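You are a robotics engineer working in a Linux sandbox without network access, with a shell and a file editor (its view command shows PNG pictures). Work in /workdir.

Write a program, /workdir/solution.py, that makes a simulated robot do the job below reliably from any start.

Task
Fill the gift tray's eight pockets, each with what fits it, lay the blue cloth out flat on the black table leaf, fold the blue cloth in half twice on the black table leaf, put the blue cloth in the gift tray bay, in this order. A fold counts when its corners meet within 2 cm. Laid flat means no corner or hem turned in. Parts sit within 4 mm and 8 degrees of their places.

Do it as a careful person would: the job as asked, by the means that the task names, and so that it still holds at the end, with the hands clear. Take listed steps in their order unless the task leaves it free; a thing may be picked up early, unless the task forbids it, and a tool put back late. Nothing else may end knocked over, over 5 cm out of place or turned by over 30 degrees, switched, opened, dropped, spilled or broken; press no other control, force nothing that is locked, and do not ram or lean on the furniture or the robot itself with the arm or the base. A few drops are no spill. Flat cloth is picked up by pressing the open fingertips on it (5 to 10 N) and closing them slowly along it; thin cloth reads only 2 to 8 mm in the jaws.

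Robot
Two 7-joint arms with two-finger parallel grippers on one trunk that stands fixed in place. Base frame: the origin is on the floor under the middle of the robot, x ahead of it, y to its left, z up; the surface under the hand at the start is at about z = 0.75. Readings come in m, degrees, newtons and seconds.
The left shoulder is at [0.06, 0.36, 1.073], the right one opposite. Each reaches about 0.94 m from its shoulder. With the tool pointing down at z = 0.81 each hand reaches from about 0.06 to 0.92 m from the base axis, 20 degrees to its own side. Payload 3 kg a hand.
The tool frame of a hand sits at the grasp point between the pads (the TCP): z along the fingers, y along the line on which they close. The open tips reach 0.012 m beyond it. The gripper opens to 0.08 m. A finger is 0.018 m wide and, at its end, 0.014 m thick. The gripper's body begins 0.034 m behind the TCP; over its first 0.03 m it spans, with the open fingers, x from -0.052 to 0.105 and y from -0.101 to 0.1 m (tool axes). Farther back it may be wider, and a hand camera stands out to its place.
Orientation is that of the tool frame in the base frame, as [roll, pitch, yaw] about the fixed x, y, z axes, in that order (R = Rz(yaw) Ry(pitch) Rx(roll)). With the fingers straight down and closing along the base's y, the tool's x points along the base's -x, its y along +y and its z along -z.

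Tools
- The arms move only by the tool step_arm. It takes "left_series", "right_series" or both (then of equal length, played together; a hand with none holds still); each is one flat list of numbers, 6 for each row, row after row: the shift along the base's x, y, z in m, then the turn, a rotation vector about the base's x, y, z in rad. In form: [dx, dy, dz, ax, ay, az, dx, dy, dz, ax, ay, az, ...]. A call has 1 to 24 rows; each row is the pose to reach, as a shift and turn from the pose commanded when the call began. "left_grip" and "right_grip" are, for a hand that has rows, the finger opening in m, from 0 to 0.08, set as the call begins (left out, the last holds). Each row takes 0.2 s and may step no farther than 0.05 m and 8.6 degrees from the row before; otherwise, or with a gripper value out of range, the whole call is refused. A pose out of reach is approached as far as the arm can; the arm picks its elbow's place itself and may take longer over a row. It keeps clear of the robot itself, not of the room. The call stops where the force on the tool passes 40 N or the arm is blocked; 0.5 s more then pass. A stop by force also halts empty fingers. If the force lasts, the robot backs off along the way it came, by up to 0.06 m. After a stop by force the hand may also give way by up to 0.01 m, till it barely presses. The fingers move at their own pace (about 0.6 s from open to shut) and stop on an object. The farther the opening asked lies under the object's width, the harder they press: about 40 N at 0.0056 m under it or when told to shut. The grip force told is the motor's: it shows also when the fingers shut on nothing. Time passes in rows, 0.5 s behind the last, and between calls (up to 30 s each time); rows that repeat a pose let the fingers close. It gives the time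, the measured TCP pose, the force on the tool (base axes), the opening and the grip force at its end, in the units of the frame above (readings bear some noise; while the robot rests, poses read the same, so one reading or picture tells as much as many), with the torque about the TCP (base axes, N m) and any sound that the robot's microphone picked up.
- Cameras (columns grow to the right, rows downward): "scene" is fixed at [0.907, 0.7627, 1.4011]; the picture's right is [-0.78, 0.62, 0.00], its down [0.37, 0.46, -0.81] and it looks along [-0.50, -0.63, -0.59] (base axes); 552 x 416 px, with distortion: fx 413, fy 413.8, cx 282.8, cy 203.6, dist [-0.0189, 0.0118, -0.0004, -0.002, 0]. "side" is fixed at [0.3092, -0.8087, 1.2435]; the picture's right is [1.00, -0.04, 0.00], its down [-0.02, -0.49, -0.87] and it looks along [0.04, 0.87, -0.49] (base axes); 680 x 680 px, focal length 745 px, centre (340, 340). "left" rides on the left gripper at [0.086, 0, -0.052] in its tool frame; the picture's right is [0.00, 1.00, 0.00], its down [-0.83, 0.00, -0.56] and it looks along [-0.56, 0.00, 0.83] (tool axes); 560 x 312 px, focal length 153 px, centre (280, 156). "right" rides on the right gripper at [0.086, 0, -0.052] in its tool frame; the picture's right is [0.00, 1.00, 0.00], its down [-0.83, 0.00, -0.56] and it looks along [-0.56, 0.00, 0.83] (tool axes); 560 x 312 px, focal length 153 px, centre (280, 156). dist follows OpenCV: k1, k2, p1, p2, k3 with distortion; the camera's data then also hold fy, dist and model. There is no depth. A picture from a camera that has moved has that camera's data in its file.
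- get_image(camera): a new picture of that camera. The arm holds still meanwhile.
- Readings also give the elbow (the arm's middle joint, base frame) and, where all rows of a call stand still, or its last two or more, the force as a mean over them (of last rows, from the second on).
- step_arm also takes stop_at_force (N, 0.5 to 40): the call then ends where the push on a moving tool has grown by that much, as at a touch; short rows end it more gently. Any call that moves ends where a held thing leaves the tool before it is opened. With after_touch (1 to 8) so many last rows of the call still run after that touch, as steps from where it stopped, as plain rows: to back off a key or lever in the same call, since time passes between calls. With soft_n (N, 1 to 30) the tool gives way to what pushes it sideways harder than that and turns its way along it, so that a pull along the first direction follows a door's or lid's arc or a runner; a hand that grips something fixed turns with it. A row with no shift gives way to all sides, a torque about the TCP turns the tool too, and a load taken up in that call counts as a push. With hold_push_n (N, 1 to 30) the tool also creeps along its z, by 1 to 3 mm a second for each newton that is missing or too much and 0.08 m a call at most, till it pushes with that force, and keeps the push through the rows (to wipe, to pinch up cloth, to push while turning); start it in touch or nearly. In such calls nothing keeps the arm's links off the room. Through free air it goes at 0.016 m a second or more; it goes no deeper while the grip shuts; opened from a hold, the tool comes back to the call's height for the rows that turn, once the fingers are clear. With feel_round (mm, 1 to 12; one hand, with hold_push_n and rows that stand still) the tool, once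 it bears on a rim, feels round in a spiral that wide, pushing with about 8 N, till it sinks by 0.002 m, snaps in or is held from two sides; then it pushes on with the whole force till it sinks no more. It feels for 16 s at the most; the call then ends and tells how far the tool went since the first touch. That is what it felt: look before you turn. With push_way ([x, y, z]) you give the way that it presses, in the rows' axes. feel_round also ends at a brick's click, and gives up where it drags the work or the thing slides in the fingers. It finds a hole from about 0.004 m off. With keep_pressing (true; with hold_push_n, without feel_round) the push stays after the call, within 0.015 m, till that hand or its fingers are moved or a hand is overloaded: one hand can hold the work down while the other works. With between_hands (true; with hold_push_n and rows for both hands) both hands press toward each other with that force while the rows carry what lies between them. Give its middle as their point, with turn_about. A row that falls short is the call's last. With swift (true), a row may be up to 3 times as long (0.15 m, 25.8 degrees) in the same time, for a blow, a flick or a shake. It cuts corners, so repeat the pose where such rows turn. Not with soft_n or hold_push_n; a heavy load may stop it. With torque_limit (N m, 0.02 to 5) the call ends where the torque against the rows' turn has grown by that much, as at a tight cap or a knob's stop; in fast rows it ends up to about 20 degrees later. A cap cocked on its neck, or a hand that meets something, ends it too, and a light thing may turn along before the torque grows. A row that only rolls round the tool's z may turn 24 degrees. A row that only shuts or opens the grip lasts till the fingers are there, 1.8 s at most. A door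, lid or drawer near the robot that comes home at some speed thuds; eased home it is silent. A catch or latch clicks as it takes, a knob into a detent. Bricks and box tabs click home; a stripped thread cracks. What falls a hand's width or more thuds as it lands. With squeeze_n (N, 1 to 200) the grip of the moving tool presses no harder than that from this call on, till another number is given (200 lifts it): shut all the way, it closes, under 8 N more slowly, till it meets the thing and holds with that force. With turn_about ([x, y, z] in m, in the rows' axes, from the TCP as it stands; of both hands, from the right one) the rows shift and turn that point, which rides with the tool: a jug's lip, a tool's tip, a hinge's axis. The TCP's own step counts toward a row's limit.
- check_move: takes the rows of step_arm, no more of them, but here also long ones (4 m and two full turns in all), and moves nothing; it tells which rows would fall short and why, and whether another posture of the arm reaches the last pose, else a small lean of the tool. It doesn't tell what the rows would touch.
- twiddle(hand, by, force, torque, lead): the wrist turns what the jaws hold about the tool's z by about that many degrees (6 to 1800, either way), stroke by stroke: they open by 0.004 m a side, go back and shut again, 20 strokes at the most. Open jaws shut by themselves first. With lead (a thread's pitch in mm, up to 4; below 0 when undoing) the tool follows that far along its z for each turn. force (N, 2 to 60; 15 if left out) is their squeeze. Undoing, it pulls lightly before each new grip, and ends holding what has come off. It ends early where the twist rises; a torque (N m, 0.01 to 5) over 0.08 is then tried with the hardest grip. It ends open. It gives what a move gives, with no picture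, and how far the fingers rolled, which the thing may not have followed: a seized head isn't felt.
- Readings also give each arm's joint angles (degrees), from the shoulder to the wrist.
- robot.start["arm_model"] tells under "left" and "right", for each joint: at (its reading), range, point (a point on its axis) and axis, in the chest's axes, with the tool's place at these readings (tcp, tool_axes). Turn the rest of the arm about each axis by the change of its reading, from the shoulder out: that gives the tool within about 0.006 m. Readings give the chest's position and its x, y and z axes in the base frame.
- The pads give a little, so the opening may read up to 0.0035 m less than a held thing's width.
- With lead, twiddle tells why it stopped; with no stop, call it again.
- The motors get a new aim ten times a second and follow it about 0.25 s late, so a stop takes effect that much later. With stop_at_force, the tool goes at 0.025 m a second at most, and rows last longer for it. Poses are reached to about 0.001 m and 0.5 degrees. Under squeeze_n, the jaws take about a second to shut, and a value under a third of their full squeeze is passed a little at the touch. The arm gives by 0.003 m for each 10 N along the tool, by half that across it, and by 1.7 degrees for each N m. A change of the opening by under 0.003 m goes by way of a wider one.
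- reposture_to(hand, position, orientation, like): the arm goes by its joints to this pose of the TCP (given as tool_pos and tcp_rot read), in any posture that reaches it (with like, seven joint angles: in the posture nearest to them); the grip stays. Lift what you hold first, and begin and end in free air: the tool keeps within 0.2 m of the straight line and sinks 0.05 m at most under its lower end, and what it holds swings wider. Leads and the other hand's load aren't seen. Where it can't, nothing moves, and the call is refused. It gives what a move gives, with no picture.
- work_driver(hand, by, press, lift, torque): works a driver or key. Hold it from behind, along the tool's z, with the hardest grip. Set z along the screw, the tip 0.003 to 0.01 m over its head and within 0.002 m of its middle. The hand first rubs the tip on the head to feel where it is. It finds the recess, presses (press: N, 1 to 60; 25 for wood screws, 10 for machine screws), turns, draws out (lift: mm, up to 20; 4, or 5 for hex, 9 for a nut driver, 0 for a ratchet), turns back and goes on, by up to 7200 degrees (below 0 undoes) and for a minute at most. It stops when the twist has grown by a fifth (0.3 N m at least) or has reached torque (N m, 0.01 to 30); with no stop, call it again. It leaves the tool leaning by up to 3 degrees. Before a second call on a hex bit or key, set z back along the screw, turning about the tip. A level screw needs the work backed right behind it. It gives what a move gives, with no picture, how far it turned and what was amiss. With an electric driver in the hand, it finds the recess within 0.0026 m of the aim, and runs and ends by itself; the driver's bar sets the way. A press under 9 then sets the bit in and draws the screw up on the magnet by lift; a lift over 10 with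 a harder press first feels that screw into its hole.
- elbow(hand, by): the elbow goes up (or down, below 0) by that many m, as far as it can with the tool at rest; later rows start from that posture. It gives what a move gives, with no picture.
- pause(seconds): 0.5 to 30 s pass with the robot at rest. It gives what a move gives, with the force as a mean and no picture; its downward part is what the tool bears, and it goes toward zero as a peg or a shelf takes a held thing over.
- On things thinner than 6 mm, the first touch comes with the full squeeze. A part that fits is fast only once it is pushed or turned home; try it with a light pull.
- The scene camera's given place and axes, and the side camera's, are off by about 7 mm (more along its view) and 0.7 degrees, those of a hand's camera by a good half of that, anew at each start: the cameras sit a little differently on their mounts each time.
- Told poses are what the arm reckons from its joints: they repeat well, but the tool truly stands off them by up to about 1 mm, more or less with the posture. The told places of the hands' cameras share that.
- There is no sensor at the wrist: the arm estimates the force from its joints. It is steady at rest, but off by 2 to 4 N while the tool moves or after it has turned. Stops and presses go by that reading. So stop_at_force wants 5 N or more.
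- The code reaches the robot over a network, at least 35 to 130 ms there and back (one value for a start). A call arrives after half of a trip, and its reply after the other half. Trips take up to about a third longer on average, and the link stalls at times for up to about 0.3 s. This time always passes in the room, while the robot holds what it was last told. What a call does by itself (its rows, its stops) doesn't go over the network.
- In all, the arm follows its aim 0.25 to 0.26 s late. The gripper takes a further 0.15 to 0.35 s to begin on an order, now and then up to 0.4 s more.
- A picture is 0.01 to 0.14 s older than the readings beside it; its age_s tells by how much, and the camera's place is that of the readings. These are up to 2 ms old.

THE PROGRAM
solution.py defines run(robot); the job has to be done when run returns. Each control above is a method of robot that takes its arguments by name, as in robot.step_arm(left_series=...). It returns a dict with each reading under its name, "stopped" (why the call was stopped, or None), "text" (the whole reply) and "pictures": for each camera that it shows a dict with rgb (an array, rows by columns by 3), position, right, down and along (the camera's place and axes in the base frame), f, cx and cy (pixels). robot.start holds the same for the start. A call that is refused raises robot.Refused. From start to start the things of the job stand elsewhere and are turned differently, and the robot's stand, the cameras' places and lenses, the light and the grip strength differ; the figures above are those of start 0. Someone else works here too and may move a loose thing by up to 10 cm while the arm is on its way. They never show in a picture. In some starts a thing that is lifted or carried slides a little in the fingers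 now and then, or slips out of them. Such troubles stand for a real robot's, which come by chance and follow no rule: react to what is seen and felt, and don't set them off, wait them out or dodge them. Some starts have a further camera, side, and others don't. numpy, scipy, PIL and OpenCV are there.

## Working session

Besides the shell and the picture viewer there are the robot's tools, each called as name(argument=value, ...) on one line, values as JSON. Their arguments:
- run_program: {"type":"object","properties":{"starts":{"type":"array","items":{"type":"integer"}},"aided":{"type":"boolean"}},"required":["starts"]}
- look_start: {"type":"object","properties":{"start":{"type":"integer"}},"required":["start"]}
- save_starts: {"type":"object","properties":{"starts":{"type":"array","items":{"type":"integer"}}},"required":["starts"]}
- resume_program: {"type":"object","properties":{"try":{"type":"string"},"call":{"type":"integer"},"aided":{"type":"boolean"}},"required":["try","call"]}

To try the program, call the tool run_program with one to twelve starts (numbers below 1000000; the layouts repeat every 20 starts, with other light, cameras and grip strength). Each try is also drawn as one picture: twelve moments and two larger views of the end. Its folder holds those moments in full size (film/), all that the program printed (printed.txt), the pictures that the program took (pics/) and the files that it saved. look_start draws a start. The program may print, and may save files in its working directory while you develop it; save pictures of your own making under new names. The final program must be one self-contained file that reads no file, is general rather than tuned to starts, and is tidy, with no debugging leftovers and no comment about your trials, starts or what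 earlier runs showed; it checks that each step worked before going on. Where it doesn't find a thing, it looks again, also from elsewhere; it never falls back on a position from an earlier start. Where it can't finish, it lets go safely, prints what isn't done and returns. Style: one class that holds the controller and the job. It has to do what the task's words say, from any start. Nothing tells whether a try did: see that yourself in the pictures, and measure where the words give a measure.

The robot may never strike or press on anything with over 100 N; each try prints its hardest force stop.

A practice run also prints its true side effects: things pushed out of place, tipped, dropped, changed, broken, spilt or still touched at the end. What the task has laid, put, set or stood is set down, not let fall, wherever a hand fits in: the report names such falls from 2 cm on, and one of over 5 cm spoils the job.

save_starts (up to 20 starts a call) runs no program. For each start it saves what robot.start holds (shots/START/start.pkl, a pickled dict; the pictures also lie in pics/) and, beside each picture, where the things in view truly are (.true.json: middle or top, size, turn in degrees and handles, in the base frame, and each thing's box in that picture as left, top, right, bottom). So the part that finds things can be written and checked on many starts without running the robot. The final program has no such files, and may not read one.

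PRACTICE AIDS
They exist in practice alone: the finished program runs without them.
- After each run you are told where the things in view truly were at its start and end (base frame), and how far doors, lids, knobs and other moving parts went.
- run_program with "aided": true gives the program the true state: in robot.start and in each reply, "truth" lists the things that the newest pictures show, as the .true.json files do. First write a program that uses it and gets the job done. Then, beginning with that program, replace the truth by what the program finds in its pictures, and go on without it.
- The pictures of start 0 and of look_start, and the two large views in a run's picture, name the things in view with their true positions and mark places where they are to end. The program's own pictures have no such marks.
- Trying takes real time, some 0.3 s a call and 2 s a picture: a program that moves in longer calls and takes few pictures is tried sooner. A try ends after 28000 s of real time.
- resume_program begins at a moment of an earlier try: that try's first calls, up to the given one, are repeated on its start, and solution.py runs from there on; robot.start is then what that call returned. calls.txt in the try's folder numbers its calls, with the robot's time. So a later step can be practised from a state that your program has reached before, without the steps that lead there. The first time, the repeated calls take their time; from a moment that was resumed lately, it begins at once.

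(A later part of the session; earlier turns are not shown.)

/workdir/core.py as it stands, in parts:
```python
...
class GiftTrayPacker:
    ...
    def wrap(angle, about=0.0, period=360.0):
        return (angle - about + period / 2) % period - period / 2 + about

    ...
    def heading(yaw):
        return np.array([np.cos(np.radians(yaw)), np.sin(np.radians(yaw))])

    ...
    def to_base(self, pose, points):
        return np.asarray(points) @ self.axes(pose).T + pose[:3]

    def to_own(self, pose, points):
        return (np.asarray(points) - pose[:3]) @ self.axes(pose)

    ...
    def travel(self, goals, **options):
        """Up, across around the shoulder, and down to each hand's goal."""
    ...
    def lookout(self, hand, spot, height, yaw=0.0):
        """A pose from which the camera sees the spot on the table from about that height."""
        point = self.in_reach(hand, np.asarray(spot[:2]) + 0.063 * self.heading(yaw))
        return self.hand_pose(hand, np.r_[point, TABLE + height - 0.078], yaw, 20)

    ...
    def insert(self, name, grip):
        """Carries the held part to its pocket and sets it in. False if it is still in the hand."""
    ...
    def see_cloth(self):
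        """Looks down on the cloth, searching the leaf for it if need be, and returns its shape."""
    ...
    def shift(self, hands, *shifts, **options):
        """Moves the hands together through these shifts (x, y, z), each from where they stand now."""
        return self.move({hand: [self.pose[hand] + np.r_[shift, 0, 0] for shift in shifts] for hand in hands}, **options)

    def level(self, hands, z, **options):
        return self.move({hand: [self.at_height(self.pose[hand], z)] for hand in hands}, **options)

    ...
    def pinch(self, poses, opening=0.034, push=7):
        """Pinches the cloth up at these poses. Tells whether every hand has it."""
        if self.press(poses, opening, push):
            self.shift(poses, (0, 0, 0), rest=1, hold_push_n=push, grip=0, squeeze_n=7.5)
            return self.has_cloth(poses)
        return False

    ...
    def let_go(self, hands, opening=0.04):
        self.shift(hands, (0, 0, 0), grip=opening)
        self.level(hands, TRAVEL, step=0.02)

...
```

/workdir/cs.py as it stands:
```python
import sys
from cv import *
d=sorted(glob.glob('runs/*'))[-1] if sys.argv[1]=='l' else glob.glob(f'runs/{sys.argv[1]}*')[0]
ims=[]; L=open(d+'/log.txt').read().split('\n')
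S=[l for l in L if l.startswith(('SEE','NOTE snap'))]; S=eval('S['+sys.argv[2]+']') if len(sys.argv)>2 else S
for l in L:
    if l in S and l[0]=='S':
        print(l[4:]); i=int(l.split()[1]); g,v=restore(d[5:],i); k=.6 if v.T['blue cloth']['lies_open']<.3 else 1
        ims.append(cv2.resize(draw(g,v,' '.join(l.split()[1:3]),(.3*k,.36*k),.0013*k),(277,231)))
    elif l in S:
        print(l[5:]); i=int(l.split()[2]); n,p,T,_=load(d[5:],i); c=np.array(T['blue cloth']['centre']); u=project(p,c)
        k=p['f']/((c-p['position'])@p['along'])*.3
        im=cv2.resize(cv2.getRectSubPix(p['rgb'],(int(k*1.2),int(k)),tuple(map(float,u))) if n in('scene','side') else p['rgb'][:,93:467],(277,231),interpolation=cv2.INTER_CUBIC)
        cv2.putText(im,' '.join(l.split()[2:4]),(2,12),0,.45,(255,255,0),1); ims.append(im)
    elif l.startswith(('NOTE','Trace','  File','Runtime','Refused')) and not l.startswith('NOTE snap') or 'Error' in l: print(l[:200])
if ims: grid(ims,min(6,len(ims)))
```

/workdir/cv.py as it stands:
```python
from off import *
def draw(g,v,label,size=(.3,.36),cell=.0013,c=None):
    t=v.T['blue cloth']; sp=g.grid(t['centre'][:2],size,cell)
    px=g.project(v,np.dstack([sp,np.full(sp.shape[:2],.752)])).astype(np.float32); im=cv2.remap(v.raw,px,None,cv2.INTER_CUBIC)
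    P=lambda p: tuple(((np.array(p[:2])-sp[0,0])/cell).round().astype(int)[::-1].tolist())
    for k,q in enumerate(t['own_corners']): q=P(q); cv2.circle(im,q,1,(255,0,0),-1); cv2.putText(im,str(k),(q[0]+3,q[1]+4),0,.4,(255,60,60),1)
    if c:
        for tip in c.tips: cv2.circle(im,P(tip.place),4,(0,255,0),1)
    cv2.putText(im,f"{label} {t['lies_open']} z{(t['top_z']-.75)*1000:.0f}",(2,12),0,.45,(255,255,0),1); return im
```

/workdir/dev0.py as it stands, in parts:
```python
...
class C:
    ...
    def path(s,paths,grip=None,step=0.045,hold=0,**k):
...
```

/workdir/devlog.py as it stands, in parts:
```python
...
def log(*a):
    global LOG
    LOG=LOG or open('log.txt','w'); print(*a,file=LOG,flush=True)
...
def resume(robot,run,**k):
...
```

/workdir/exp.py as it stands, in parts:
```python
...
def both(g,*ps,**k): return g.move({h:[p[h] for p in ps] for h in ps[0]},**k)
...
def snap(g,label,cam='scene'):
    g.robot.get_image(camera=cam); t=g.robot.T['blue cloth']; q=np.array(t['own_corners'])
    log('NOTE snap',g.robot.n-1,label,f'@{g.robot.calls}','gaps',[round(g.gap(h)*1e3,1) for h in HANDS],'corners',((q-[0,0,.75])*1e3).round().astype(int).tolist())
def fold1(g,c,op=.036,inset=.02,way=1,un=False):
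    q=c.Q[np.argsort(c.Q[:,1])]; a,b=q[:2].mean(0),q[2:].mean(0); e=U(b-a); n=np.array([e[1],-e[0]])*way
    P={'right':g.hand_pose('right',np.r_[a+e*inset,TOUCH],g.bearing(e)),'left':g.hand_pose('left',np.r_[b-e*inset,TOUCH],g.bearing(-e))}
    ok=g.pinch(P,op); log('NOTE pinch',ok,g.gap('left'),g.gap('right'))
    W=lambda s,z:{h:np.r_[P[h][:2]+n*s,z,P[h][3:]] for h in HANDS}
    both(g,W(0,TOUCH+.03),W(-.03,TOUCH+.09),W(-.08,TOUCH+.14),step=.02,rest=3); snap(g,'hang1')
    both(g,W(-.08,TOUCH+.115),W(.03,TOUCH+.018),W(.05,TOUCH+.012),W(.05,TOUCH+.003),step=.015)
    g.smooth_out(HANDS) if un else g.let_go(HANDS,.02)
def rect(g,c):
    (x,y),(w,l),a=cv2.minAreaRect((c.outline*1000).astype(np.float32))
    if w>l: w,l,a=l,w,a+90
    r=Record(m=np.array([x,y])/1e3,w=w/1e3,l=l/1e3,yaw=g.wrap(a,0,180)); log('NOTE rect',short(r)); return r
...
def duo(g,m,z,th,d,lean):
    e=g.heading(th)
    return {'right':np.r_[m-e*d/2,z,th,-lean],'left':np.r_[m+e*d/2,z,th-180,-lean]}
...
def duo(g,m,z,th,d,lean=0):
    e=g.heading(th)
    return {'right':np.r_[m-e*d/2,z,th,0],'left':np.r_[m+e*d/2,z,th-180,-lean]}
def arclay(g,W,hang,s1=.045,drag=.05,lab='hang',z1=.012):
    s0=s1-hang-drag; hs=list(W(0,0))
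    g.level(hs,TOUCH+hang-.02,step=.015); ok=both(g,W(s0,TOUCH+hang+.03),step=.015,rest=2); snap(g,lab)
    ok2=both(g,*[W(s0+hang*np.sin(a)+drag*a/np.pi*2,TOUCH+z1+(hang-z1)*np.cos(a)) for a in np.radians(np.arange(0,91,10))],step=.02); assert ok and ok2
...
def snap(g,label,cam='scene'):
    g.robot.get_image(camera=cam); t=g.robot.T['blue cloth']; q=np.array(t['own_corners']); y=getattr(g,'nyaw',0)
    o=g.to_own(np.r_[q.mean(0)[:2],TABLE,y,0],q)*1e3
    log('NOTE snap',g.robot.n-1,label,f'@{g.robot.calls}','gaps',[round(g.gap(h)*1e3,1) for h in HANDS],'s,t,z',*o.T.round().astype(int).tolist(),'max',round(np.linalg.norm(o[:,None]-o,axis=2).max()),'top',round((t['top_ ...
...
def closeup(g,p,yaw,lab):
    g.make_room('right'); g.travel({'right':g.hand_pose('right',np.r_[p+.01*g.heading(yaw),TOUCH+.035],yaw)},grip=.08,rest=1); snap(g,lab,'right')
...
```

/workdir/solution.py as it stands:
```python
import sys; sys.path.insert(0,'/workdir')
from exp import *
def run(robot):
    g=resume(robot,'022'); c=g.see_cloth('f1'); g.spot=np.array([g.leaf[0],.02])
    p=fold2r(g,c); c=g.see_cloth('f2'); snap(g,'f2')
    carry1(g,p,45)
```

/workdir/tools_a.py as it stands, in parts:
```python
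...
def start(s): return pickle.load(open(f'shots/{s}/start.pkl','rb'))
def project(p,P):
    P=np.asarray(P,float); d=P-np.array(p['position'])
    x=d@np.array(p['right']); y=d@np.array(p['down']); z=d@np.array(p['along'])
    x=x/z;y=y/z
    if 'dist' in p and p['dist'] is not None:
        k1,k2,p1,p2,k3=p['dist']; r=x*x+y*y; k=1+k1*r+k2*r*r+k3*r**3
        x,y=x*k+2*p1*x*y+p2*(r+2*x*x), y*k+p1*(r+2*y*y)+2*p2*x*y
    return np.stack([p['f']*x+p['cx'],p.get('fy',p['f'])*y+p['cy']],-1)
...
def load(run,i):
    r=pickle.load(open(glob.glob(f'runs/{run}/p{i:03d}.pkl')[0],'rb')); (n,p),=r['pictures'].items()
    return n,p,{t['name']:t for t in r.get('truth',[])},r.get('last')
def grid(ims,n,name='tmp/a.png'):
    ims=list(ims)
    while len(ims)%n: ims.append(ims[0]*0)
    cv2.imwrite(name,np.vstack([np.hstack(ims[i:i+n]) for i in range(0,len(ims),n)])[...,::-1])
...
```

View /workdir/tmp/a.png

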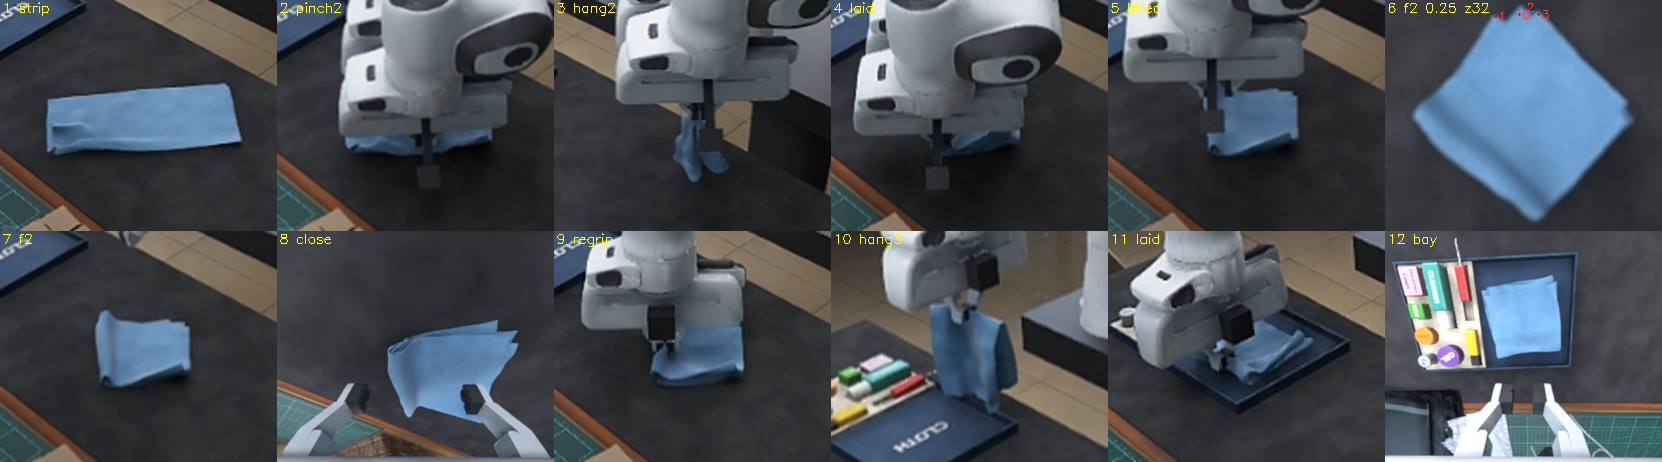

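```bash
cd /workdir && python3 - <<'EOF'
from tools_a import *
ims=[]
for i in (17,0):
    P=start(i)['pictures']; print(P.keys())
    for n in ('scene','side'):
        if n not in P or (i,n)==(0,'scene'): continue
        p=P[n]; im=p['rgb'].copy()
        for x in (.1,.15,.2,.25):
            for y in (-.2,0,.2):
                u=project(p,[x,y,.745]).astype(int); cv2.circle(im,tuple(u.tolist()),1,(255,0,0),-1)
        u=project(p,[.2,0,.75]); ims.append(cv2.resize(cv2.getRectSubPix(im,(280,220) if n=='scene' else (420,330),tuple(map(float,u))),(560,440),interpolation=cv2.INTER_CUBIC))
grid(ims,len(ims))
EOF
```

```text
dict_keys(['scene', 'right', 'left', 'side'])
dict_keys(['scene', 'right', 'left', 'side'])
```

View /workdir/tmp/a.png

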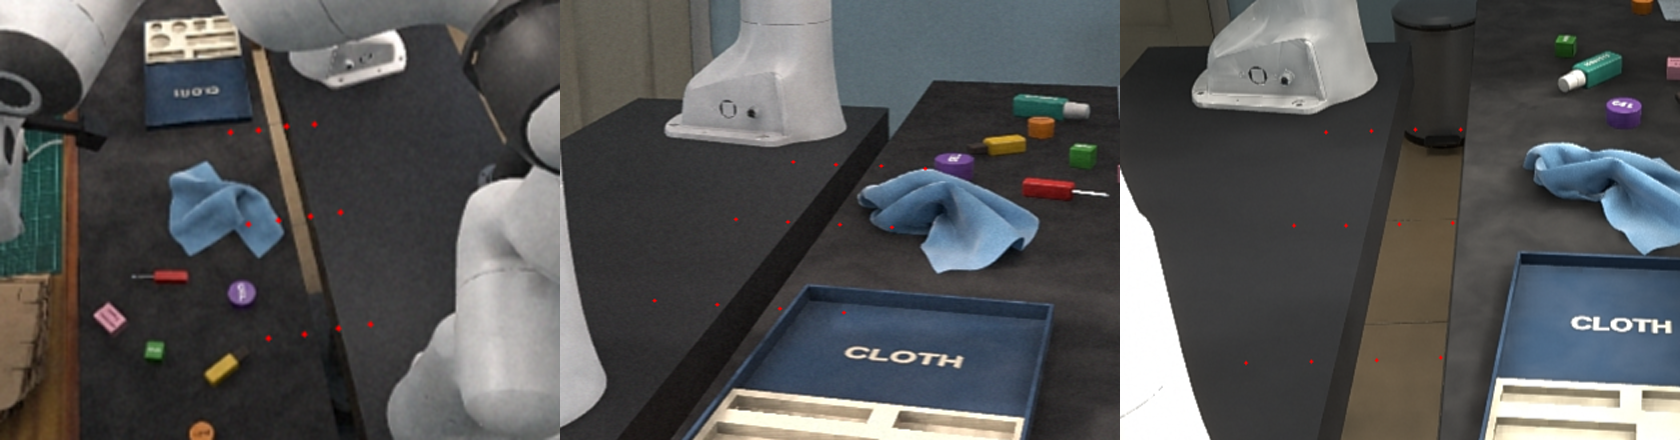

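```bash
cd /workdir && cat >> exp.py <<'EOF'
def edgelay(g,W,hang,x1,lab='hang',z1=.008,z2=None):
    e=g.leaf[0]-.16; x0=max(e-.04,(e+.17)/2); hs=list(W(0,0))
    g.level(hs,TOUCH+hang-.02,step=.015); ok=both(g,W(x0,TOUCH+hang+.03),step=.02,rest=2); snap(g,lab)
    ok2=both(g,W(x0,TOUCH+z1),W(x1,TOUCH+z1),W(x1,TOUCH+(z2 or z1)),step=.015); assert ok and ok2
def fold2r(g,c,op=.066,f=7,lean=16,d=.1,sq=30,off=.005,z1=.008):
    r=rect(g,c); th=g.wrap(r.yaw,45,180); m=r.m-g.heading(th-90)*off-.003*g.heading(th); g.nyaw=th-90; snap(g,'strip')
    g.travel(duo(g,m,TRAVEL,th,.22,lean),grip=op); both(g,duo(g,m,TRAVEL,th,d,lean),step=.015)
    ok=g.pinch(duo(g,m,TOUCH,th,d,lean),op,f); log('NOTE pinch',ok,g.gap('left'),g.gap('right')); assert ok
    g.shift(HANDS,(0,0,0),rest=1,grip=0,squeeze_n=sq,hold_push_n=4); snap(g,'pinch2')
    W=lambda x,z:duo(g,np.r_[x,g.spot[1]],z,90,d,lean); g.nyaw=0
    edgelay(g,W,.1,g.leaf[0],lab='hang2',z1=z1); snap(g,'laid'); g.let_go(HANDS,.016); both(g,duo(g,g.spot,TRAVEL,90,.3))
    return np.r_[g.leaf[0],g.spot[1]]
def carry1(g,p,yaw,z1=.005):
    h='right'; closeup(g,p-.03*g.heading(yaw)+.06*g.heading(yaw+90),yaw,'close'); P=np.r_[p,TOUCH+.006,yaw,0]
    g.go(h,P+HOVER,grip=.05); g.go(h,P,step=.01); g.go(h,grip=0,squeeze_n=30); snap(g,'regrip')
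    ty=g.wrap(g.tray[3],0,180); B=g.to_base(g.tray,[0,BAY_Y,0])[:2]; g.nyaw=ty
    W=lambda s,z:np.r_[B+s*g.heading(ty),TOUCH+z,ty+90,0]
    g.level([h],TOUCH+.13,step=.015); g.go(h,W(-.21,.13),step=.025,rest=2); snap(g,'hang3'); g.go(h,W(-.21,.022),W(.03,.022),W(.045,.01),step=.015); snap(g,'laid'); g.let_go([h],.016)
    g.travel({h:g.lookout(h,B,.22)}); snap(g,'bay','right')
EOF
sed -i 's/carry1(g,p,45)/carry1(g,p,90)/' solution.py
```

```text
(no output)
```

resume_program(try="035_start32", call=356, aided=true)

```text
start 32: the program crashed; ended at 647 s after 17 calls; force stops 1, the hardest at 47 N; side effects: kit cloth is still touched; picture: runs/037_start32/film.png
truly, at the start (base frame, m): gift tray middle [0.501, -0.36, 0.758], turned 4.0 degrees; cleaner bottle middle [0.574, 0.398, 0.763], turned -68.0 degrees; mini driver middle [0.422, 0.249, 0.758], turned 171.0 degrees; lens brush middle [0.559, 0.121, 0.759], turned 51.0 degrees; gel pot middle [0.525, 0.209, 0.761], turned -134.0 degrees; pad pot middle [0.589, 0.215, 0.76], turned 103.0 degrees; screw vial middle [0.674, 0.18, 0.763], turned -15.0 degrees; hook box middle [0.663, 0.254, 0.759], turned 111.0 degrees; wax cube middle [0.402, 0.418, 0.761], turned 31.0 degrees; blue cloth middle [0.502, -0.055, 0.764], its own corners [[0.474, 0.041, 0.751], [0.483, -0.073, 0.752], [0.484, -0.156, 0.751], [0.592, 0.008, 0.751]], 34% lying open; black table leaf top [0.518, 0.0, 0.75], turned -90.0 degrees; gift tray bay top [0.497, -0.301, 0.753], turned 4.0 degrees; box near end wall middle [0.746, 0.166, 0.806], turned to 3.0 degrees (shut 0.0, open 90.0); box near end wall middle [0.745, 0.164, 0.803], turned to 0.0 degrees (shut 0.0, open 90.0); corner tab middle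 [0.741, 0.119, 0.807], turned to 5.0 degrees (shut 0.0, open 90.0); corner tab middle [0.754, 0.212, 0.805], turned to 0.0 degrees (shut 0.0, open 90.0)
truly, at the end (base frame, m): gift tray middle [0.501, -0.365, 0.758], turned 2.0 degrees; cleaner bottle middle [0.467, -0.442, 0.767], turned 2.0 degrees; mini driver middle [0.429, -0.404, 0.766], turned -179.0 degrees; lens brush middle [0.553, -0.4, 0.763], turned 2.0 degrees; gel pot middle [0.566, -0.443, 0.765], turned -57.0 degrees; pad pot middle [0.528, -0.48, 0.764], turned 91.0 degrees; screw vial middle [0.572, -0.484, 0.767], turned -27.0 degrees; hook box middle [0.442, -0.483, 0.763], turned 2.0 degrees; wax cube middle [0.487, -0.482, 0.765], turned 2.0 degrees; blue cloth middle [0.346, 0.026, 0.733], its own corners [[0.319, -0.038, 0.688], [0.343, -0.006, 0.669], [0.334, -0.015, 0.672], [0.323, -0.021, 0.672]], 12% lying open; black table leaf top [0.518, 0.0, 0.75], turned -90.0 degrees; gift tray bay top [0.499, -0.306, 0.753], turned 2.0 degrees; corner tab middle [0.741, 0.116, 0.804], turned to 0.0 degrees (shut 0.0, open 90.0); corner tab middle [0.741, 0.119, 0.807], turned to 5.0 degrees (shut 0.0, open 90.0); box near end wall middle [0.746, 0.166, 0.806], turned to 3.0 degrees (shut 0.0, open 90.0); corner tab middle [0.754, 0.212, 0.805], turned to 0.0 degrees (shut 0.0, open 90.0)
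truly, parts that move: box near end wall turns from 0 (shut) to 90 (open) degrees: 3 at the start, 3 to 3 on the way, 3 at the end; box near end wall turns from 0 (shut) to 90 (open) degrees: 0 at the start, 0 to 0 on the way, 0 at the end; corner tab turns from 0 (shut) to 90 (open) degrees: 5 at the start, 0 to 5 on the way, 0 at the end; corner tab turns from 0 (shut) to 90 (open) degrees: 0 at the start, 0 to 0 on the way, 0 at the end; box near end wall turns from 0 (shut) to 90 (open) degrees: 3 at the start, 3 to 3 on the way, 3 at the end; left temple arm turns from 85 (shut) to 0 (open) degrees: -0 at the start, -0 to -0 on the way, -0 at the end
Traceback (most recent call last):
  File "solution.py", line 5, in run
    p=fold2r(g,c); c=g.see_cloth('f2'); snap(g,'f2')
  File "/workdir/exp.py", line 167, in fold2r
    edgelay(g,W,.1,g.leaf[0],lab='hang2',z1=z1); snap(g,'laid'); g.let_go(HANDS,.016); both(g,duo(g,g.spot,TRAVEL,90,.3))
    ~~~~~~~^^^^^^^^^^^^^^^^^^^^^^^^^^^^^^^^^^^^
  File "/workdir/exp.py", line 160, in edgelay
    ok2=both(g,W(x0,TOUCH+z1),W(x1,TOUCH+z1),W(x1,TOUCH+(z2 or z1)),step=.015); assert ok and ok2
                                                                                       ^^^^^^^^^^
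AssertionError
```

```bash
cd /workdir && python3 cs.py l 2:
```

```text
NOTE rect {m=[0.529, 0.0217], w=0.1284, l=0.2537, yaw=48.24}
NOTE pinch True 0.0053 0.0068
snap 2 pinch2 @13 gaps [3.2, 6.4] s,t,z [-92, 94, 95, -96] [-6, 9, 0, -3] [2, 7, 1, 1] max 191 top 26 0.38
snap 3 hang2 @16 gaps [3.2, 3.4] s,t,z [-5, 7, 4, -6] [-12, 7, 5, -1] [47, 33, 31, 32] max 26 top 154 0.07
```

View /workdir/tmp/a.png

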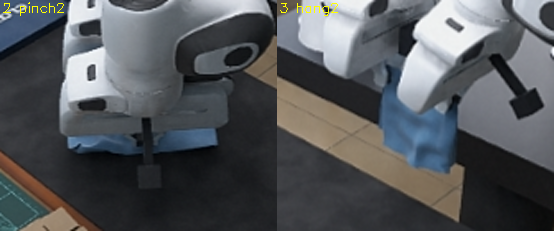

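```bash
cd /workdir && grep STOP runs/037*/log.txt | cut -c1-520; python3 - <<'EOF'
from tools_a import *
l=load('037_start32',3)[3]; print({k:v for k,v in l.items() if 'joint angles' in k})
import os; fs=sorted(glob.glob('runs/037*/film/*')); print(fs[-3:])
im=cv2.imread(glob.glob('runs/037*/film.png')[0]); print(im.shape); h=im.shape[0]; cv2.imwrite('tmp/a.png',cv2.resize(im[int(h*.55):],None,fx=.8,fy=.8))
EOF
```

```text
      . 17 647.4 l [0.3738, 0.0698, 0.7721] F[-3.1, 0.0, -0.5] g0.0032 r [0.36, -0.0294, 0.7683] F[-2.2, -3.2, 3.1] g0.0041  STOP stopped in row 15 (right hand): the force on the tool passed its limit at 47 N (the readings are from after the stop); the commanded pose is now the measured one {'stops so far': '1, the hardest at 47 N', 'stopped in row 15 (right hand)': 'the force on the tool passed its limit at 47 N (the readings are from after the stop); the commanded pose is now the measured one'}
{'left_joint angles': [-63.9, 35.6, 93.7, 160.7, -59.8, 25.1, -6.5], 'right_joint angles': [9.3, -3.6, 43.7, 152.9, 5.5, 29.8, -41.5]}
['runs/037_start32/film/09_644s.png', 'runs/037_start32/film/10_647s.png', 'runs/037_start32/film/11_647s.png']
(1000, 1280, 3)
```

View /workdir/tmp/a.png

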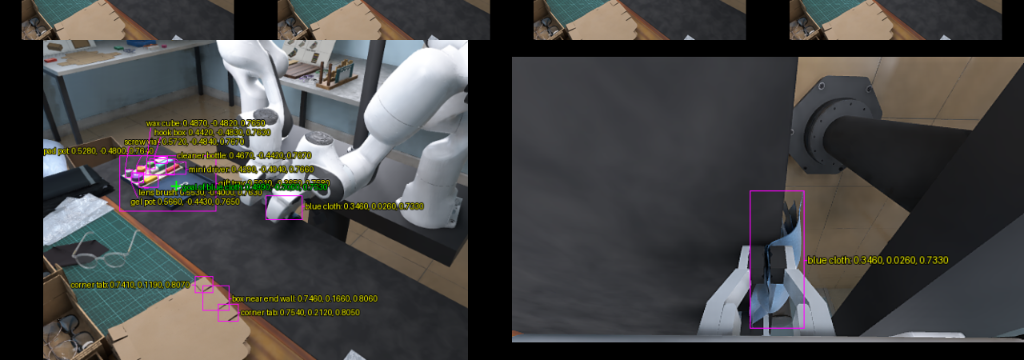

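```bash
cd /workdir && sed -i 's/p=fold2r(g,c)/p=fold2r(g,c,z1=.02)/' solution.py && sed -i 's/g.go(h,W(-.21,.022),W(.03,.022),W(.045,.01),step=.015)/g.go(h,W(-.21,.034),W(.0,.034),W(.045,.022),step=.015)/' exp.py
```

```text
(no output)
```

resume_program(try="035_start32", call=356, aided=true)

```text
start 32: the program ran to its end; ended at 693 s after 43 calls; force stops 0; side effects: none; picture: runs/038_start32/film.png
truly, at the start (base frame, m): gift tray middle [0.501, -0.36, 0.758], turned 4.0 degrees; cleaner bottle middle [0.574, 0.398, 0.763], turned -68.0 degrees; mini driver middle [0.422, 0.249, 0.758], turned 171.0 degrees; lens brush middle [0.559, 0.121, 0.759], turned 51.0 degrees; gel pot middle [0.525, 0.209, 0.761], turned -134.0 degrees; pad pot middle [0.589, 0.215, 0.76], turned 103.0 degrees; screw vial middle [0.674, 0.18, 0.763], turned -15.0 degrees; hook box middle [0.663, 0.254, 0.759], turned 111.0 degrees; wax cube middle [0.402, 0.418, 0.761], turned 31.0 degrees; blue cloth middle [0.502, -0.055, 0.764], its own corners [[0.474, 0.041, 0.751], [0.483, -0.073, 0.752], [0.484, -0.156, 0.751], [0.592, 0.008, 0.751]], 34% lying open; black table leaf top [0.518, 0.0, 0.75], turned -90.0 degrees; gift tray bay top [0.497, -0.301, 0.753], turned 4.0 degrees; box near end wall middle [0.746, 0.166, 0.806], turned to 3.0 degrees (shut 0.0, open 90.0); box near end wall middle [0.745, 0.164, 0.803], turned to 0.0 degrees (shut 0.0, open 90.0); corner tab middle [0.741, 0.119, 0.807], turned to 5.0 degrees (shut 0.0, open 90.0); corner tab middle [0.754, 0.212, 0.805], turned to 0.0 degrees (shut 0.0, open 90.0)
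truly, at the end (base frame, m): gift tray middle [0.501, -0.365, 0.758], turned 2.0 degrees; cleaner bottle middle [0.467, -0.442, 0.767], turned 2.0 degrees; mini driver middle [0.429, -0.404, 0.766], turned -179.0 degrees; lens brush middle [0.553, -0.4, 0.763], turned 2.0 degrees; gel pot middle [0.566, -0.443, 0.765], turned -57.0 degrees; pad pot middle [0.528, -0.48, 0.764], turned 91.0 degrees; screw vial middle [0.572, -0.484, 0.767], turned -27.0 degrees; hook box middle [0.442, -0.483, 0.763], turned 2.0 degrees; wax cube middle [0.487, -0.482, 0.765], turned 2.0 degrees; blue cloth middle [0.499, -0.3, 0.759], its own corners [[0.466, -0.368, 0.757], [0.417, -0.338, 0.755], [0.426, -0.354, 0.755], [0.45, -0.358, 0.758]], 29% lying open; black table leaf top [0.518, 0.0, 0.75], turned -90.0 degrees; gift tray bay top [0.499, -0.306, 0.753], turned 2.0 degrees; left temple arm middle [0.75, -0.159, 0.779], turned to -0.0 degrees (shut 85.0, open 0.0); clear plastic bag middle [0.811, -0.387, 0.753], its own corners [[0.705, -0.352, 0.755], [0.714, -0.443, 0.751], [0.923, -0.422, 0.751], [0.914, -0.331, 0.755]], 100% lying open; clear plastic bag middle [0.813, -0.415, 0.758], its own corners [[0.703, -0.391, 0.759], [0.723, -0.481, 0.762], [0.927, -0.438, 0.753], [0.909, -0.348, 0.759]], 100% lying open; clear plastic bag middle [0.815, -0.414, 0.755], its own corners [[0.704, -0.408, 0.754], [0.738, -0.492, 0.764], [0.932, -0.418, 0.753], [0.9, -0.333, 0.759]], 100% lying open
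truly, parts that move: box near end wall turns from 0 (shut) to 90 (open) degrees: 3 at the start, 3 to 3 on the way, 3 at the end; box near end wall turns from 0 (shut) to 90 (open) degrees: 0 at the start, 0 to 0 on the way, 0 at the end; corner tab turns from 0 (shut) to 90 (open) degrees: 5 at the start, 0 to 5 on the way, 5 at the end; corner tab turns from 0 (shut) to 90 (open) degrees: 0 at the start, 0 to 0 on the way, 0 at the end; box near end wall turns from 0 (shut) to 90 (open) degrees: 3 at the start, 3 to 3 on the way, 3 at the end; left temple arm turns from 85 (shut) to 0 (open) degrees: -0 at the start, -0 to -0 on the way, -0 at the end
```

```bash
cd /workdir && python3 cs.py l 2:
```

```text
NOTE rect {m=[0.529, 0.0216], w=0.1283, l=0.2537, yaw=48.15}
NOTE pinch True 0.0028 0.0121
snap 2 pinch2 @13 gaps [2.6, 2.9] s,t,z [-90, 92, 93, -95] [-6, 7, -1, -1] [2, 7, 1, 1] max 188 top 28 0.38
snap 3 hang2 @16 gaps [2.5, 3.2] s,t,z [-10, 12, 7, -9] [-9, 8, -3, 4] [44, 34, 32, 30] max 30 top 156 0.07
snap 4 laid @18 gaps [2.5, 3.2] s,t,z [2, 4, 4, -9] [-5, 3, -3, 4] [3, 1, 2, 3] max 15 top 46 0.2
5 f2 @25 0.26 0.28 top 24 sides [ 8  6 13 14] diag [ 2 12] z [3 1 2 3] tips -:0.0 -:2.8 -:0.7 3:4.3
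snap 6 f2 @26 gaps [15.5, 80.0] s,t,z [3, 4, 3, -9] [-4, 3, -3, 3] [3, 1, 2, 3] max 14 top 24 0.26
snap 7 close @29 gaps [15.5, 80.0] s,t,z [3, 4, 3, -9] [-4, 3, -3, 3] [3, 1, 2, 3] max 14 top 24 0.26
snap 8 regrip @33 gaps [15.5, 2.8] s,t,z [7, 2, 1, -9] [-6, 3, -2, 4] [4, 1, 2, 3] max 18 top 20 0.25
snap 9 hang3 @36 gaps [15.5, 2.9] s,t,z [-18, 18, 12, -12] [-15, 14, 3, -2] [44, -9, -1, 25] max 70 top 143 0.08
snap 10 laid @39 gaps [15.5, 2.9] s,t,z [27, -23, -14, 10] [-15, 17, 1, -4] [7, 5, 5, 8] max 59 top 39 0.27
snap 11 bay @43 gaps [15.5, 15.8] s,t,z [26, -22, -14, 10] [-15, 17, 1, -4] [7, 5, 5, 8] max 57 top 27 0.29
```

View /workdir/tmp/a.png

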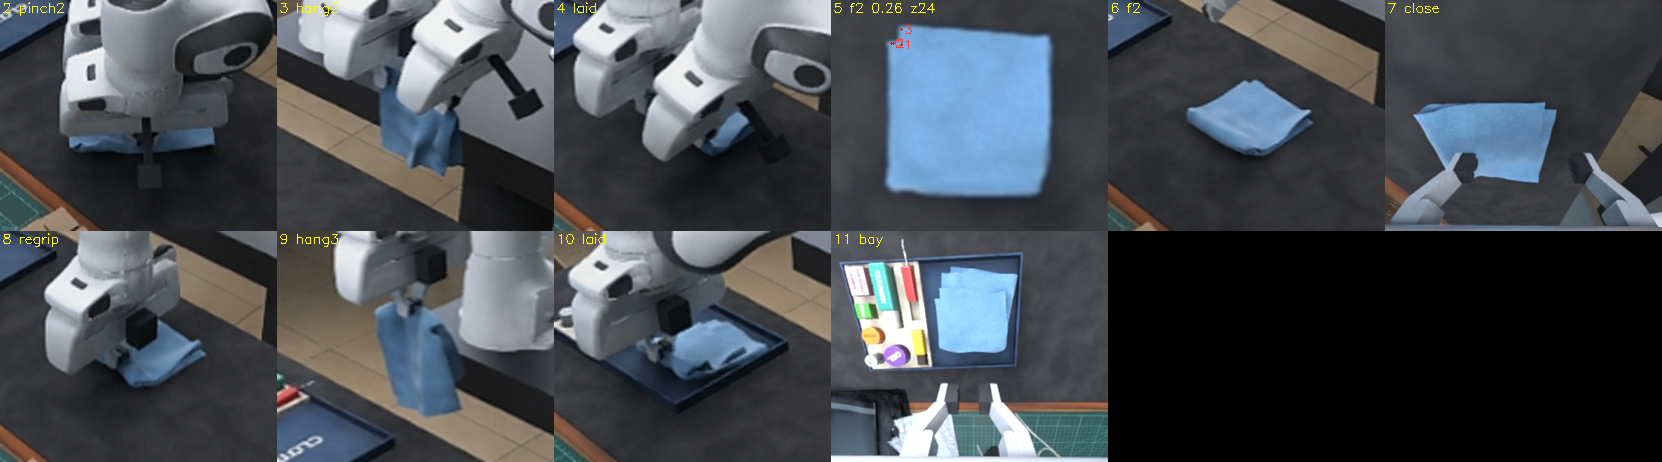

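```bash
cd /workdir && sed -i 's/ok2=both(g,W(x0,TOUCH+z1),W(x1,TOUCH+z1),W(x1,TOUCH+(z2 or z1)),step=.015)/ok2=both(g,W(x0,TOUCH+z1),W(x1-.05,TOUCH+z1),W(x1,TOUCH+(z2 or z1)),step=.015)/; s/edgelay(g,W,.1,g.leaf\[0\],lab=.hang2.,z1=z1)/edgelay(g,W,.1,g.leaf[0],lab="hang2",z1=z1,z2=.005)/; s/P=np.r_\[p,TOUCH+.006,yaw,0\]/P=np.r_[p,TOUCH+.004,yaw,0]/' exp.py && tail -22 exp.py | grep -c -E 'z2=.005|x1-.05|TOUCH\+.004'
```

```text
3
```

resume_program(try="035_start32", call=356, aided=true)

```text
start 32: the program ran to its end; ended at 692 s after 43 calls; force stops 0; side effects: kit cloth on the floor; picture: runs/039_start32/film.png
truly, at the start (base frame, m): gift tray middle [0.501, -0.36, 0.758], turned 4.0 degrees; cleaner bottle middle [0.574, 0.398, 0.763], turned -68.0 degrees; mini driver middle [0.422, 0.249, 0.758], turned 171.0 degrees; lens brush middle [0.559, 0.121, 0.759], turned 51.0 degrees; gel pot middle [0.525, 0.209, 0.761], turned -134.0 degrees; pad pot middle [0.589, 0.215, 0.76], turned 103.0 degrees; screw vial middle [0.674, 0.18, 0.763], turned -15.0 degrees; hook box middle [0.663, 0.254, 0.759], turned 111.0 degrees; wax cube middle [0.402, 0.418, 0.761], turned 31.0 degrees; blue cloth middle [0.502, -0.055, 0.764], its own corners [[0.474, 0.041, 0.751], [0.483, -0.073, 0.752], [0.484, -0.156, 0.751], [0.592, 0.008, 0.751]], 34% lying open; black table leaf top [0.518, 0.0, 0.75], turned -90.0 degrees; gift tray bay top [0.497, -0.301, 0.753], turned 4.0 degrees; box near end wall middle [0.746, 0.166, 0.806], turned to 3.0 degrees (shut 0.0, open 90.0); box near end wall middle [0.745, 0.164, 0.803], turned to 0.0 degrees (shut 0.0, open 90.0); corner tab middle [0.741, 0.119, 0.807], turned to 5.0 degrees (shut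 0.0, open 90.0); corner tab middle [0.754, 0.212, 0.805], turned to 0.0 degrees (shut 0.0, open 90.0)
truly, at the end (base frame, m): gift tray middle [0.501, -0.365, 0.758], turned 2.0 degrees; cleaner bottle middle [0.467, -0.442, 0.767], turned 2.0 degrees; mini driver middle [0.429, -0.404, 0.766], turned -179.0 degrees; lens brush middle [0.553, -0.4, 0.763], turned 2.0 degrees; gel pot middle [0.566, -0.443, 0.765], turned -57.0 degrees; pad pot middle [0.528, -0.48, 0.764], turned 91.0 degrees; screw vial middle [0.572, -0.484, 0.767], turned -27.0 degrees; hook box middle [0.442, -0.483, 0.763], turned 2.0 degrees; wax cube middle [0.487, -0.482, 0.765], turned 2.0 degrees; blue cloth middle [0.227, -0.293, 0.006], its own corners [[0.341, -0.289, 0.001], [0.246, -0.423, 0.001], [0.082, -0.344, 0.003], [0.167, -0.297, 0.006]], 62% lying open; black table leaf top [0.518, 0.0, 0.75], turned -90.0 degrees; gift tray bay top [0.499, -0.306, 0.753], turned 2.0 degrees; torn plastic bag middle [0.666, 0.534, 0.752], its own corners [[0.621, 0.433, 0.752], [0.713, 0.433, 0.751], [0.713, 0.643, 0.753], [0.621, 0.643, 0.753]], 100% lying open
truly, parts that move: box near end wall turns from 0 (shut) to 90 (open) degrees: 3 at the start, 3 to 3 on the way, 3 at the end; box near end wall turns from 0 (shut) to 90 (open) degrees: 0 at the start, 0 to 0 on the way, 0 at the end; corner tab turns from 0 (shut) to 90 (open) degrees: 5 at the start, 0 to 5 on the way, 5 at the end; corner tab turns from 0 (shut) to 90 (open) degrees: 0 at the start, 0 to 0 on the way, 0 at the end; box near end wall turns from 0 (shut) to 90 (open) degrees: 3 at the start, 3 to 3 on the way, 3 at the end; left temple arm turns from 85 (shut) to 0 (open) degrees: -0 at the start, -0 to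 -0 on the way, -0 at the end
```

```bash
cd /workdir && python3 cs.py l 2:
```

```text
NOTE rect {m=[0.529, 0.0216], w=0.1284, l=0.2537, yaw=48.14}
NOTE pinch True 0.0032 0.0109
snap 2 pinch2 @13 gaps [2.9, 3.4] s,t,z [-91, 93, 94, -96] [-5, 8, -1, -2] [2, 7, 1, 1] max 191 top 27 0.38
snap 3 hang2 @16 gaps [2.9, 3.4] s,t,z [-12, 14, 11, -13] [-8, 4, -1, 4] [45, 34, 31, 33] max 31 top 155 0.08
snap 4 laid @18 gaps [2.8, 3.5] s,t,z [5, -1, -1, -4] [-6, 3, 1, 2] [4, 1, 2, 5] max 13 top 30 0.21
5 f2 @25 0.25 0.271 top 26 sides [10  3  5 11] diag [7 6] z [4 1 2 5] tips 0:7.0 -:1.2 -:2.9 -:4.0
snap 6 f2 @26 gaps [15.8, 80.0] s,t,z [4, 0, 0, -4] [-6, 3, 0, 2] [4, 1, 2, 5] max 11 top 26 0.25
snap 7 close @29 gaps [15.8, 80.0] s,t,z [4, 0, 0, -4] [-6, 3, 0, 2] [4, 1, 2, 5] max 11 top 26 0.25
snap 8 regrip @33 gaps [15.8, 2.0] s,t,z [11, -2, -3, -5] [-4, 3, -1, 3] [4, 1, 2, 5] max 17 top 29 0.23
snap 9 hang3 @36 gaps [15.8, 2.0] s,t,z [-14, 0, 79, -64] [-65, -51, 76, 39] [41, 14, 4, -34] max 173 top 153 0.16
snap 10 laid @39 gaps [15.8, 2.0] s,t,z [-16, -2, 79, -61] [-65, -52, 76, 41] [41, 14, 4, -33] max 174 top 153 0.17
snap 11 bay @43 gaps [15.8, 16.0] s,t,z [134, 33, -127, -40] [44, -86, 0, 43] [-749, -749, -747, -744] max 265 top -728 0.62
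```

View /workdir/tmp/a.png

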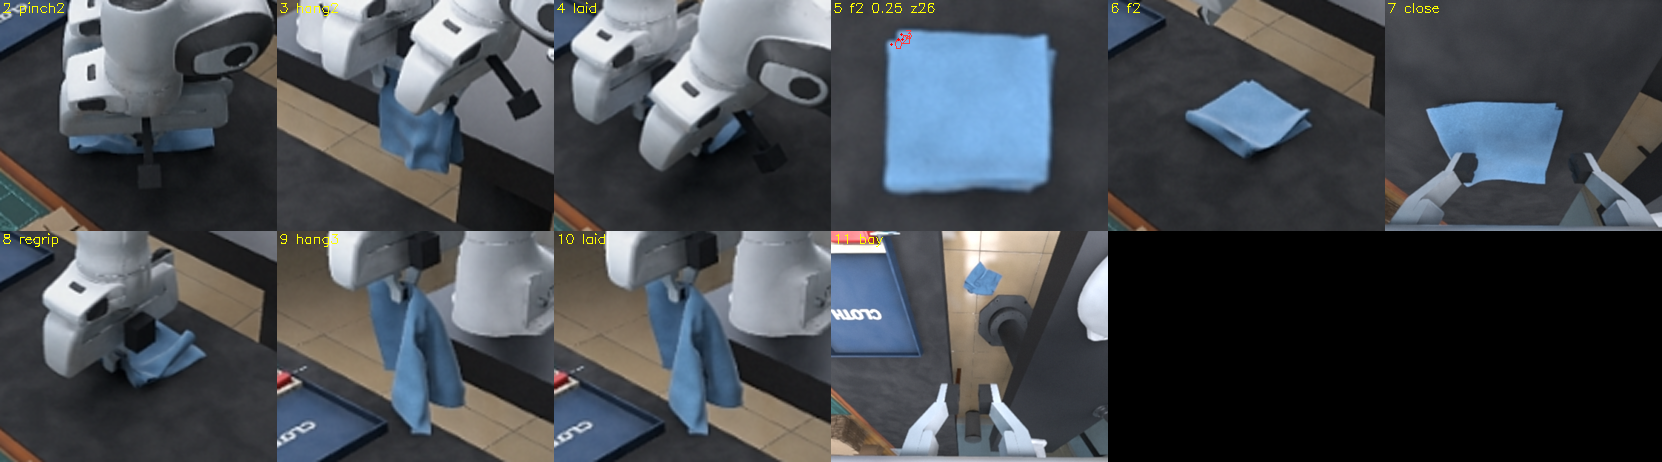

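```bash
cd /workdir && grep '^      \.' runs/039*/log.txt | tail -6 | head -3 | cut -c1-300; cat >> exp.py <<'EOF'
def regrip(g,c,ny,op=.06,back=.045,f=7,t=0):
    h='right'; o=g.to_own(np.r_[c.middle,0,ny,0],np.c_[c.outline,0*c.outline[:,0]]); front=o[np.abs(o[:,1]-t)<.02,0].max()
    P=np.r_[c.middle+(front-back+op/2)*g.heading(ny)+t*g.heading(ny+90),TOUCH+.002,ny+90,0]
    ok=g.pinch({h:P},op,f); g0=g.gap(h); g.shift([h],(0,0,0),rest=1,grip=0,squeeze_n=30,hold_push_n=4); snap(g,f'regrip{g0}')
def lay3(g,B,ty,z0=0,z1=.02,z2=None,hang=.095):
    h='right'; W=lambda s,z:{h:np.r_[B+s*g.heading(ty),z+z0,ty+90,0]}; g.nyaw=ty
    arclay(g,W,hang,s1=.045,drag=.045,lab='hang3',z1=z1)
    if z2: both(g,W(.07,TOUCH+z2),step=.01)
    g.let_go([h],.016)
EOF
cat > solution.py <<'EOF'
import sys; sys.path.insert(0,'/workdir')
from exp import *
def run(robot):
    g=resume(robot,'022'); c=g.see_cloth('f2'); g.spot=np.array([g.leaf[0],.02])
    for k in range(3):
        regrip(g,c,0); lay3(g,g.spot,0,z2=.005); c=g.see_cloth('f2'); snap(g,'laid')
EOF
```

```text
      . 35 686.7 r [0.3071, -0.2907, 0.8923] F[1.1, -2.9, 1.7] g0.002   
      . 37 687.6 r [0.3072, -0.2902, 0.8924] F[1.1, -3.7, 2.4] g0.002   
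      . 38 688.4 r [0.3072, -0.2902, 0.8924] F[0.9, -4.0, 2.5] g0.002   
```

resume_program(try="039_start32", call=382, aided=true)

```text
start 32: the program ran to its end; ended at 772 s after 57 calls; force stops 0; side effects: none; picture: runs/040_start32/film.png
truly, at the start (base frame, m): gift tray middle [0.501, -0.36, 0.758], turned 4.0 degrees; cleaner bottle middle [0.574, 0.398, 0.763], turned -68.0 degrees; mini driver middle [0.422, 0.249, 0.758], turned 171.0 degrees; lens brush middle [0.559, 0.121, 0.759], turned 51.0 degrees; gel pot middle [0.525, 0.209, 0.761], turned -134.0 degrees; pad pot middle [0.589, 0.215, 0.76], turned 103.0 degrees; screw vial middle [0.674, 0.18, 0.763], turned -15.0 degrees; hook box middle [0.663, 0.254, 0.759], turned 111.0 degrees; wax cube middle [0.402, 0.418, 0.761], turned 31.0 degrees; blue cloth middle [0.502, -0.055, 0.764], its own corners [[0.474, 0.041, 0.751], [0.483, -0.073, 0.752], [0.484, -0.156, 0.751], [0.592, 0.008, 0.751]], 34% lying open; black table leaf top [0.518, 0.0, 0.75], turned -90.0 degrees; gift tray bay top [0.497, -0.301, 0.753], turned 4.0 degrees; box near end wall middle [0.746, 0.166, 0.806], turned to 3.0 degrees (shut 0.0, open 90.0); box near end wall middle [0.745, 0.164, 0.803], turned to 0.0 degrees (shut 0.0, open 90.0); corner tab middle [0.741, 0.119, 0.807], turned to 5.0 degrees (shut 0.0, open 90.0); corner tab middle [0.754, 0.212, 0.805], turned to 0.0 degrees (shut 0.0, open 90.0)
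truly, at the end (base frame, m): gift tray middle [0.501, -0.365, 0.758], turned 2.0 degrees; cleaner bottle middle [0.467, -0.442, 0.767], turned 2.0 degrees; mini driver middle [0.429, -0.404, 0.766], turned -179.0 degrees; lens brush middle [0.553, -0.4, 0.763], turned 2.0 degrees; gel pot middle [0.566, -0.443, 0.765], turned -57.0 degrees; pad pot middle [0.528, -0.48, 0.764], turned 91.0 degrees; screw vial middle [0.572, -0.484, 0.767], turned -27.0 degrees; hook box middle [0.442, -0.483, 0.763], turned 2.0 degrees; wax cube middle [0.487, -0.482, 0.765], turned 2.0 degrees; blue cloth middle [0.558, 0.019, 0.756], its own corners [[0.514, -0.046, 0.755], [0.514, -0.045, 0.751], [0.506, -0.047, 0.751], [0.496, -0.033, 0.754]], 24% lying open; black table leaf top [0.518, 0.0, 0.75], turned -90.0 degrees; gift tray bay top [0.499, -0.306, 0.753], turned 2.0 degrees; corner tab middle [0.741, 0.119, 0.807], turned to 5.0 degrees (shut 0.0, open 90.0); corner tab middle [0.741, 0.116, 0.804], turned to 0.0 degrees (shut 0.0, open 90.0); box near end wall middle [0.746, 0.166, 0.806], turned to 3.0 degrees (shut 0.0, open 90.0); box front wall middle [0.838, 0.106, 0.806], turned to -0.0 degrees (shut 0.0, open 90.0)
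truly, parts that move: box near end wall turns from 0 (shut) to 90 (open) degrees: 3 at the start, 3 to 3 on the way, 3 at the end; box near end wall turns from 0 (shut) to 90 (open) degrees: 0 at the start, 0 to 0 on the way, 0 at the end; corner tab turns from 0 (shut) to 90 (open) degrees: 5 at the start, 0 to 5 on the way, 5 at the end; corner tab turns from 0 (shut) to 90 (open) degrees: 0 at the start, 0 to 0 on the way, 0 at the end; box near end wall turns from 0 (shut) to 90 (open) degrees: 3 at the start, 3 to 3 on the way, 3 at the end; left temple arm turns from 85 (shut) to 0 (open) degrees: -0 at the start, -0 to -0 on the way, -0 at the end; box front wall turns from 0 (shut) to 90 (open) degrees: -0 at the start, -0 to -0 on the way, -0 at the end
```

```bash
cd /workdir && python3 cs.py l 1:
```

```text
snap 1 regrip0.0031 @10 gaps [15.8, 3.0] s,t,z [4, 2, -1, -5] [-3, 2, -1, 2] [5, 1, 2, 5] max 9 top 36 0.21
snap 2 hang3 @13 gaps [15.8, 3.0] s,t,z [-14, 14, 9, -11] [-6, 3, 1, 3] [53, 41, 40, 39] max 32 top 159 0.08
4 f2 @22 0.24 0.268 top 28 sides [ 5  2 11 16] diag [ 6 12] z [4 1 1 4] tips -:1.8 -:0.5 -:0.2
snap 5 laid @23 gaps [15.8, 79.7] s,t,z [5, 2, 0, -7] [-4, -1, -2, 6] [4, 1, 1, 4] max 16 top 28 0.24
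snap 6 regrip0.0072 @29 gaps [15.8, 2.9] s,t,z [5, 2, 0, -7] [-2, -1, -2, 6] [6, 1, 1, 4] max 15 top 31 0.2
snap 7 hang3 @32 gaps [15.8, 3.1] s,t,z [-13, 14, 14, -14] [-15, 12, 6, -5] [52, 32, 35, 38] max 42 top 154 0.08
8 f2 @39 0.24 0.266 top 29 sides [ 5  7 12 17] diag [ 9 14] z [4 1 1 4] tips -:3.4 -:1.1 -:0.1
snap 9 laid @40 gaps [15.8, 79.7] s,t,z [6, 4, -2, -8] [-4, 0, -4, 6] [4, 1, 1, 4] max 17 top 29 0.24
snap 10 regrip0.0085 @46 gaps [15.8, 3.1] s,t,z [6, 4, -1, -7] [-3, -1, -4, 7] [4, 1, 1, 5] max 16 top 40 0.2
snap 11 hang3 @49 gaps [15.8, 3.1] s,t,z [-8, 11, 9, -13] [-8, 2, 3, 5] [57, 42, 39, 37] max 27 top 160 0.08
12 f2 @56 0.24 0.266 top 29 sides [ 4  8 17 22] diag [ 9 22] z [5 1 1 4] tips 2:5.9 -:1.2 -:1.3 -:0.1
snap 13 laid @57 gaps [15.8, 79.6] s,t,z [6, 6, -2, -12] [-3, -2, -4, 10] [5, 1, 1, 4] max 22 top 29 0.24
```

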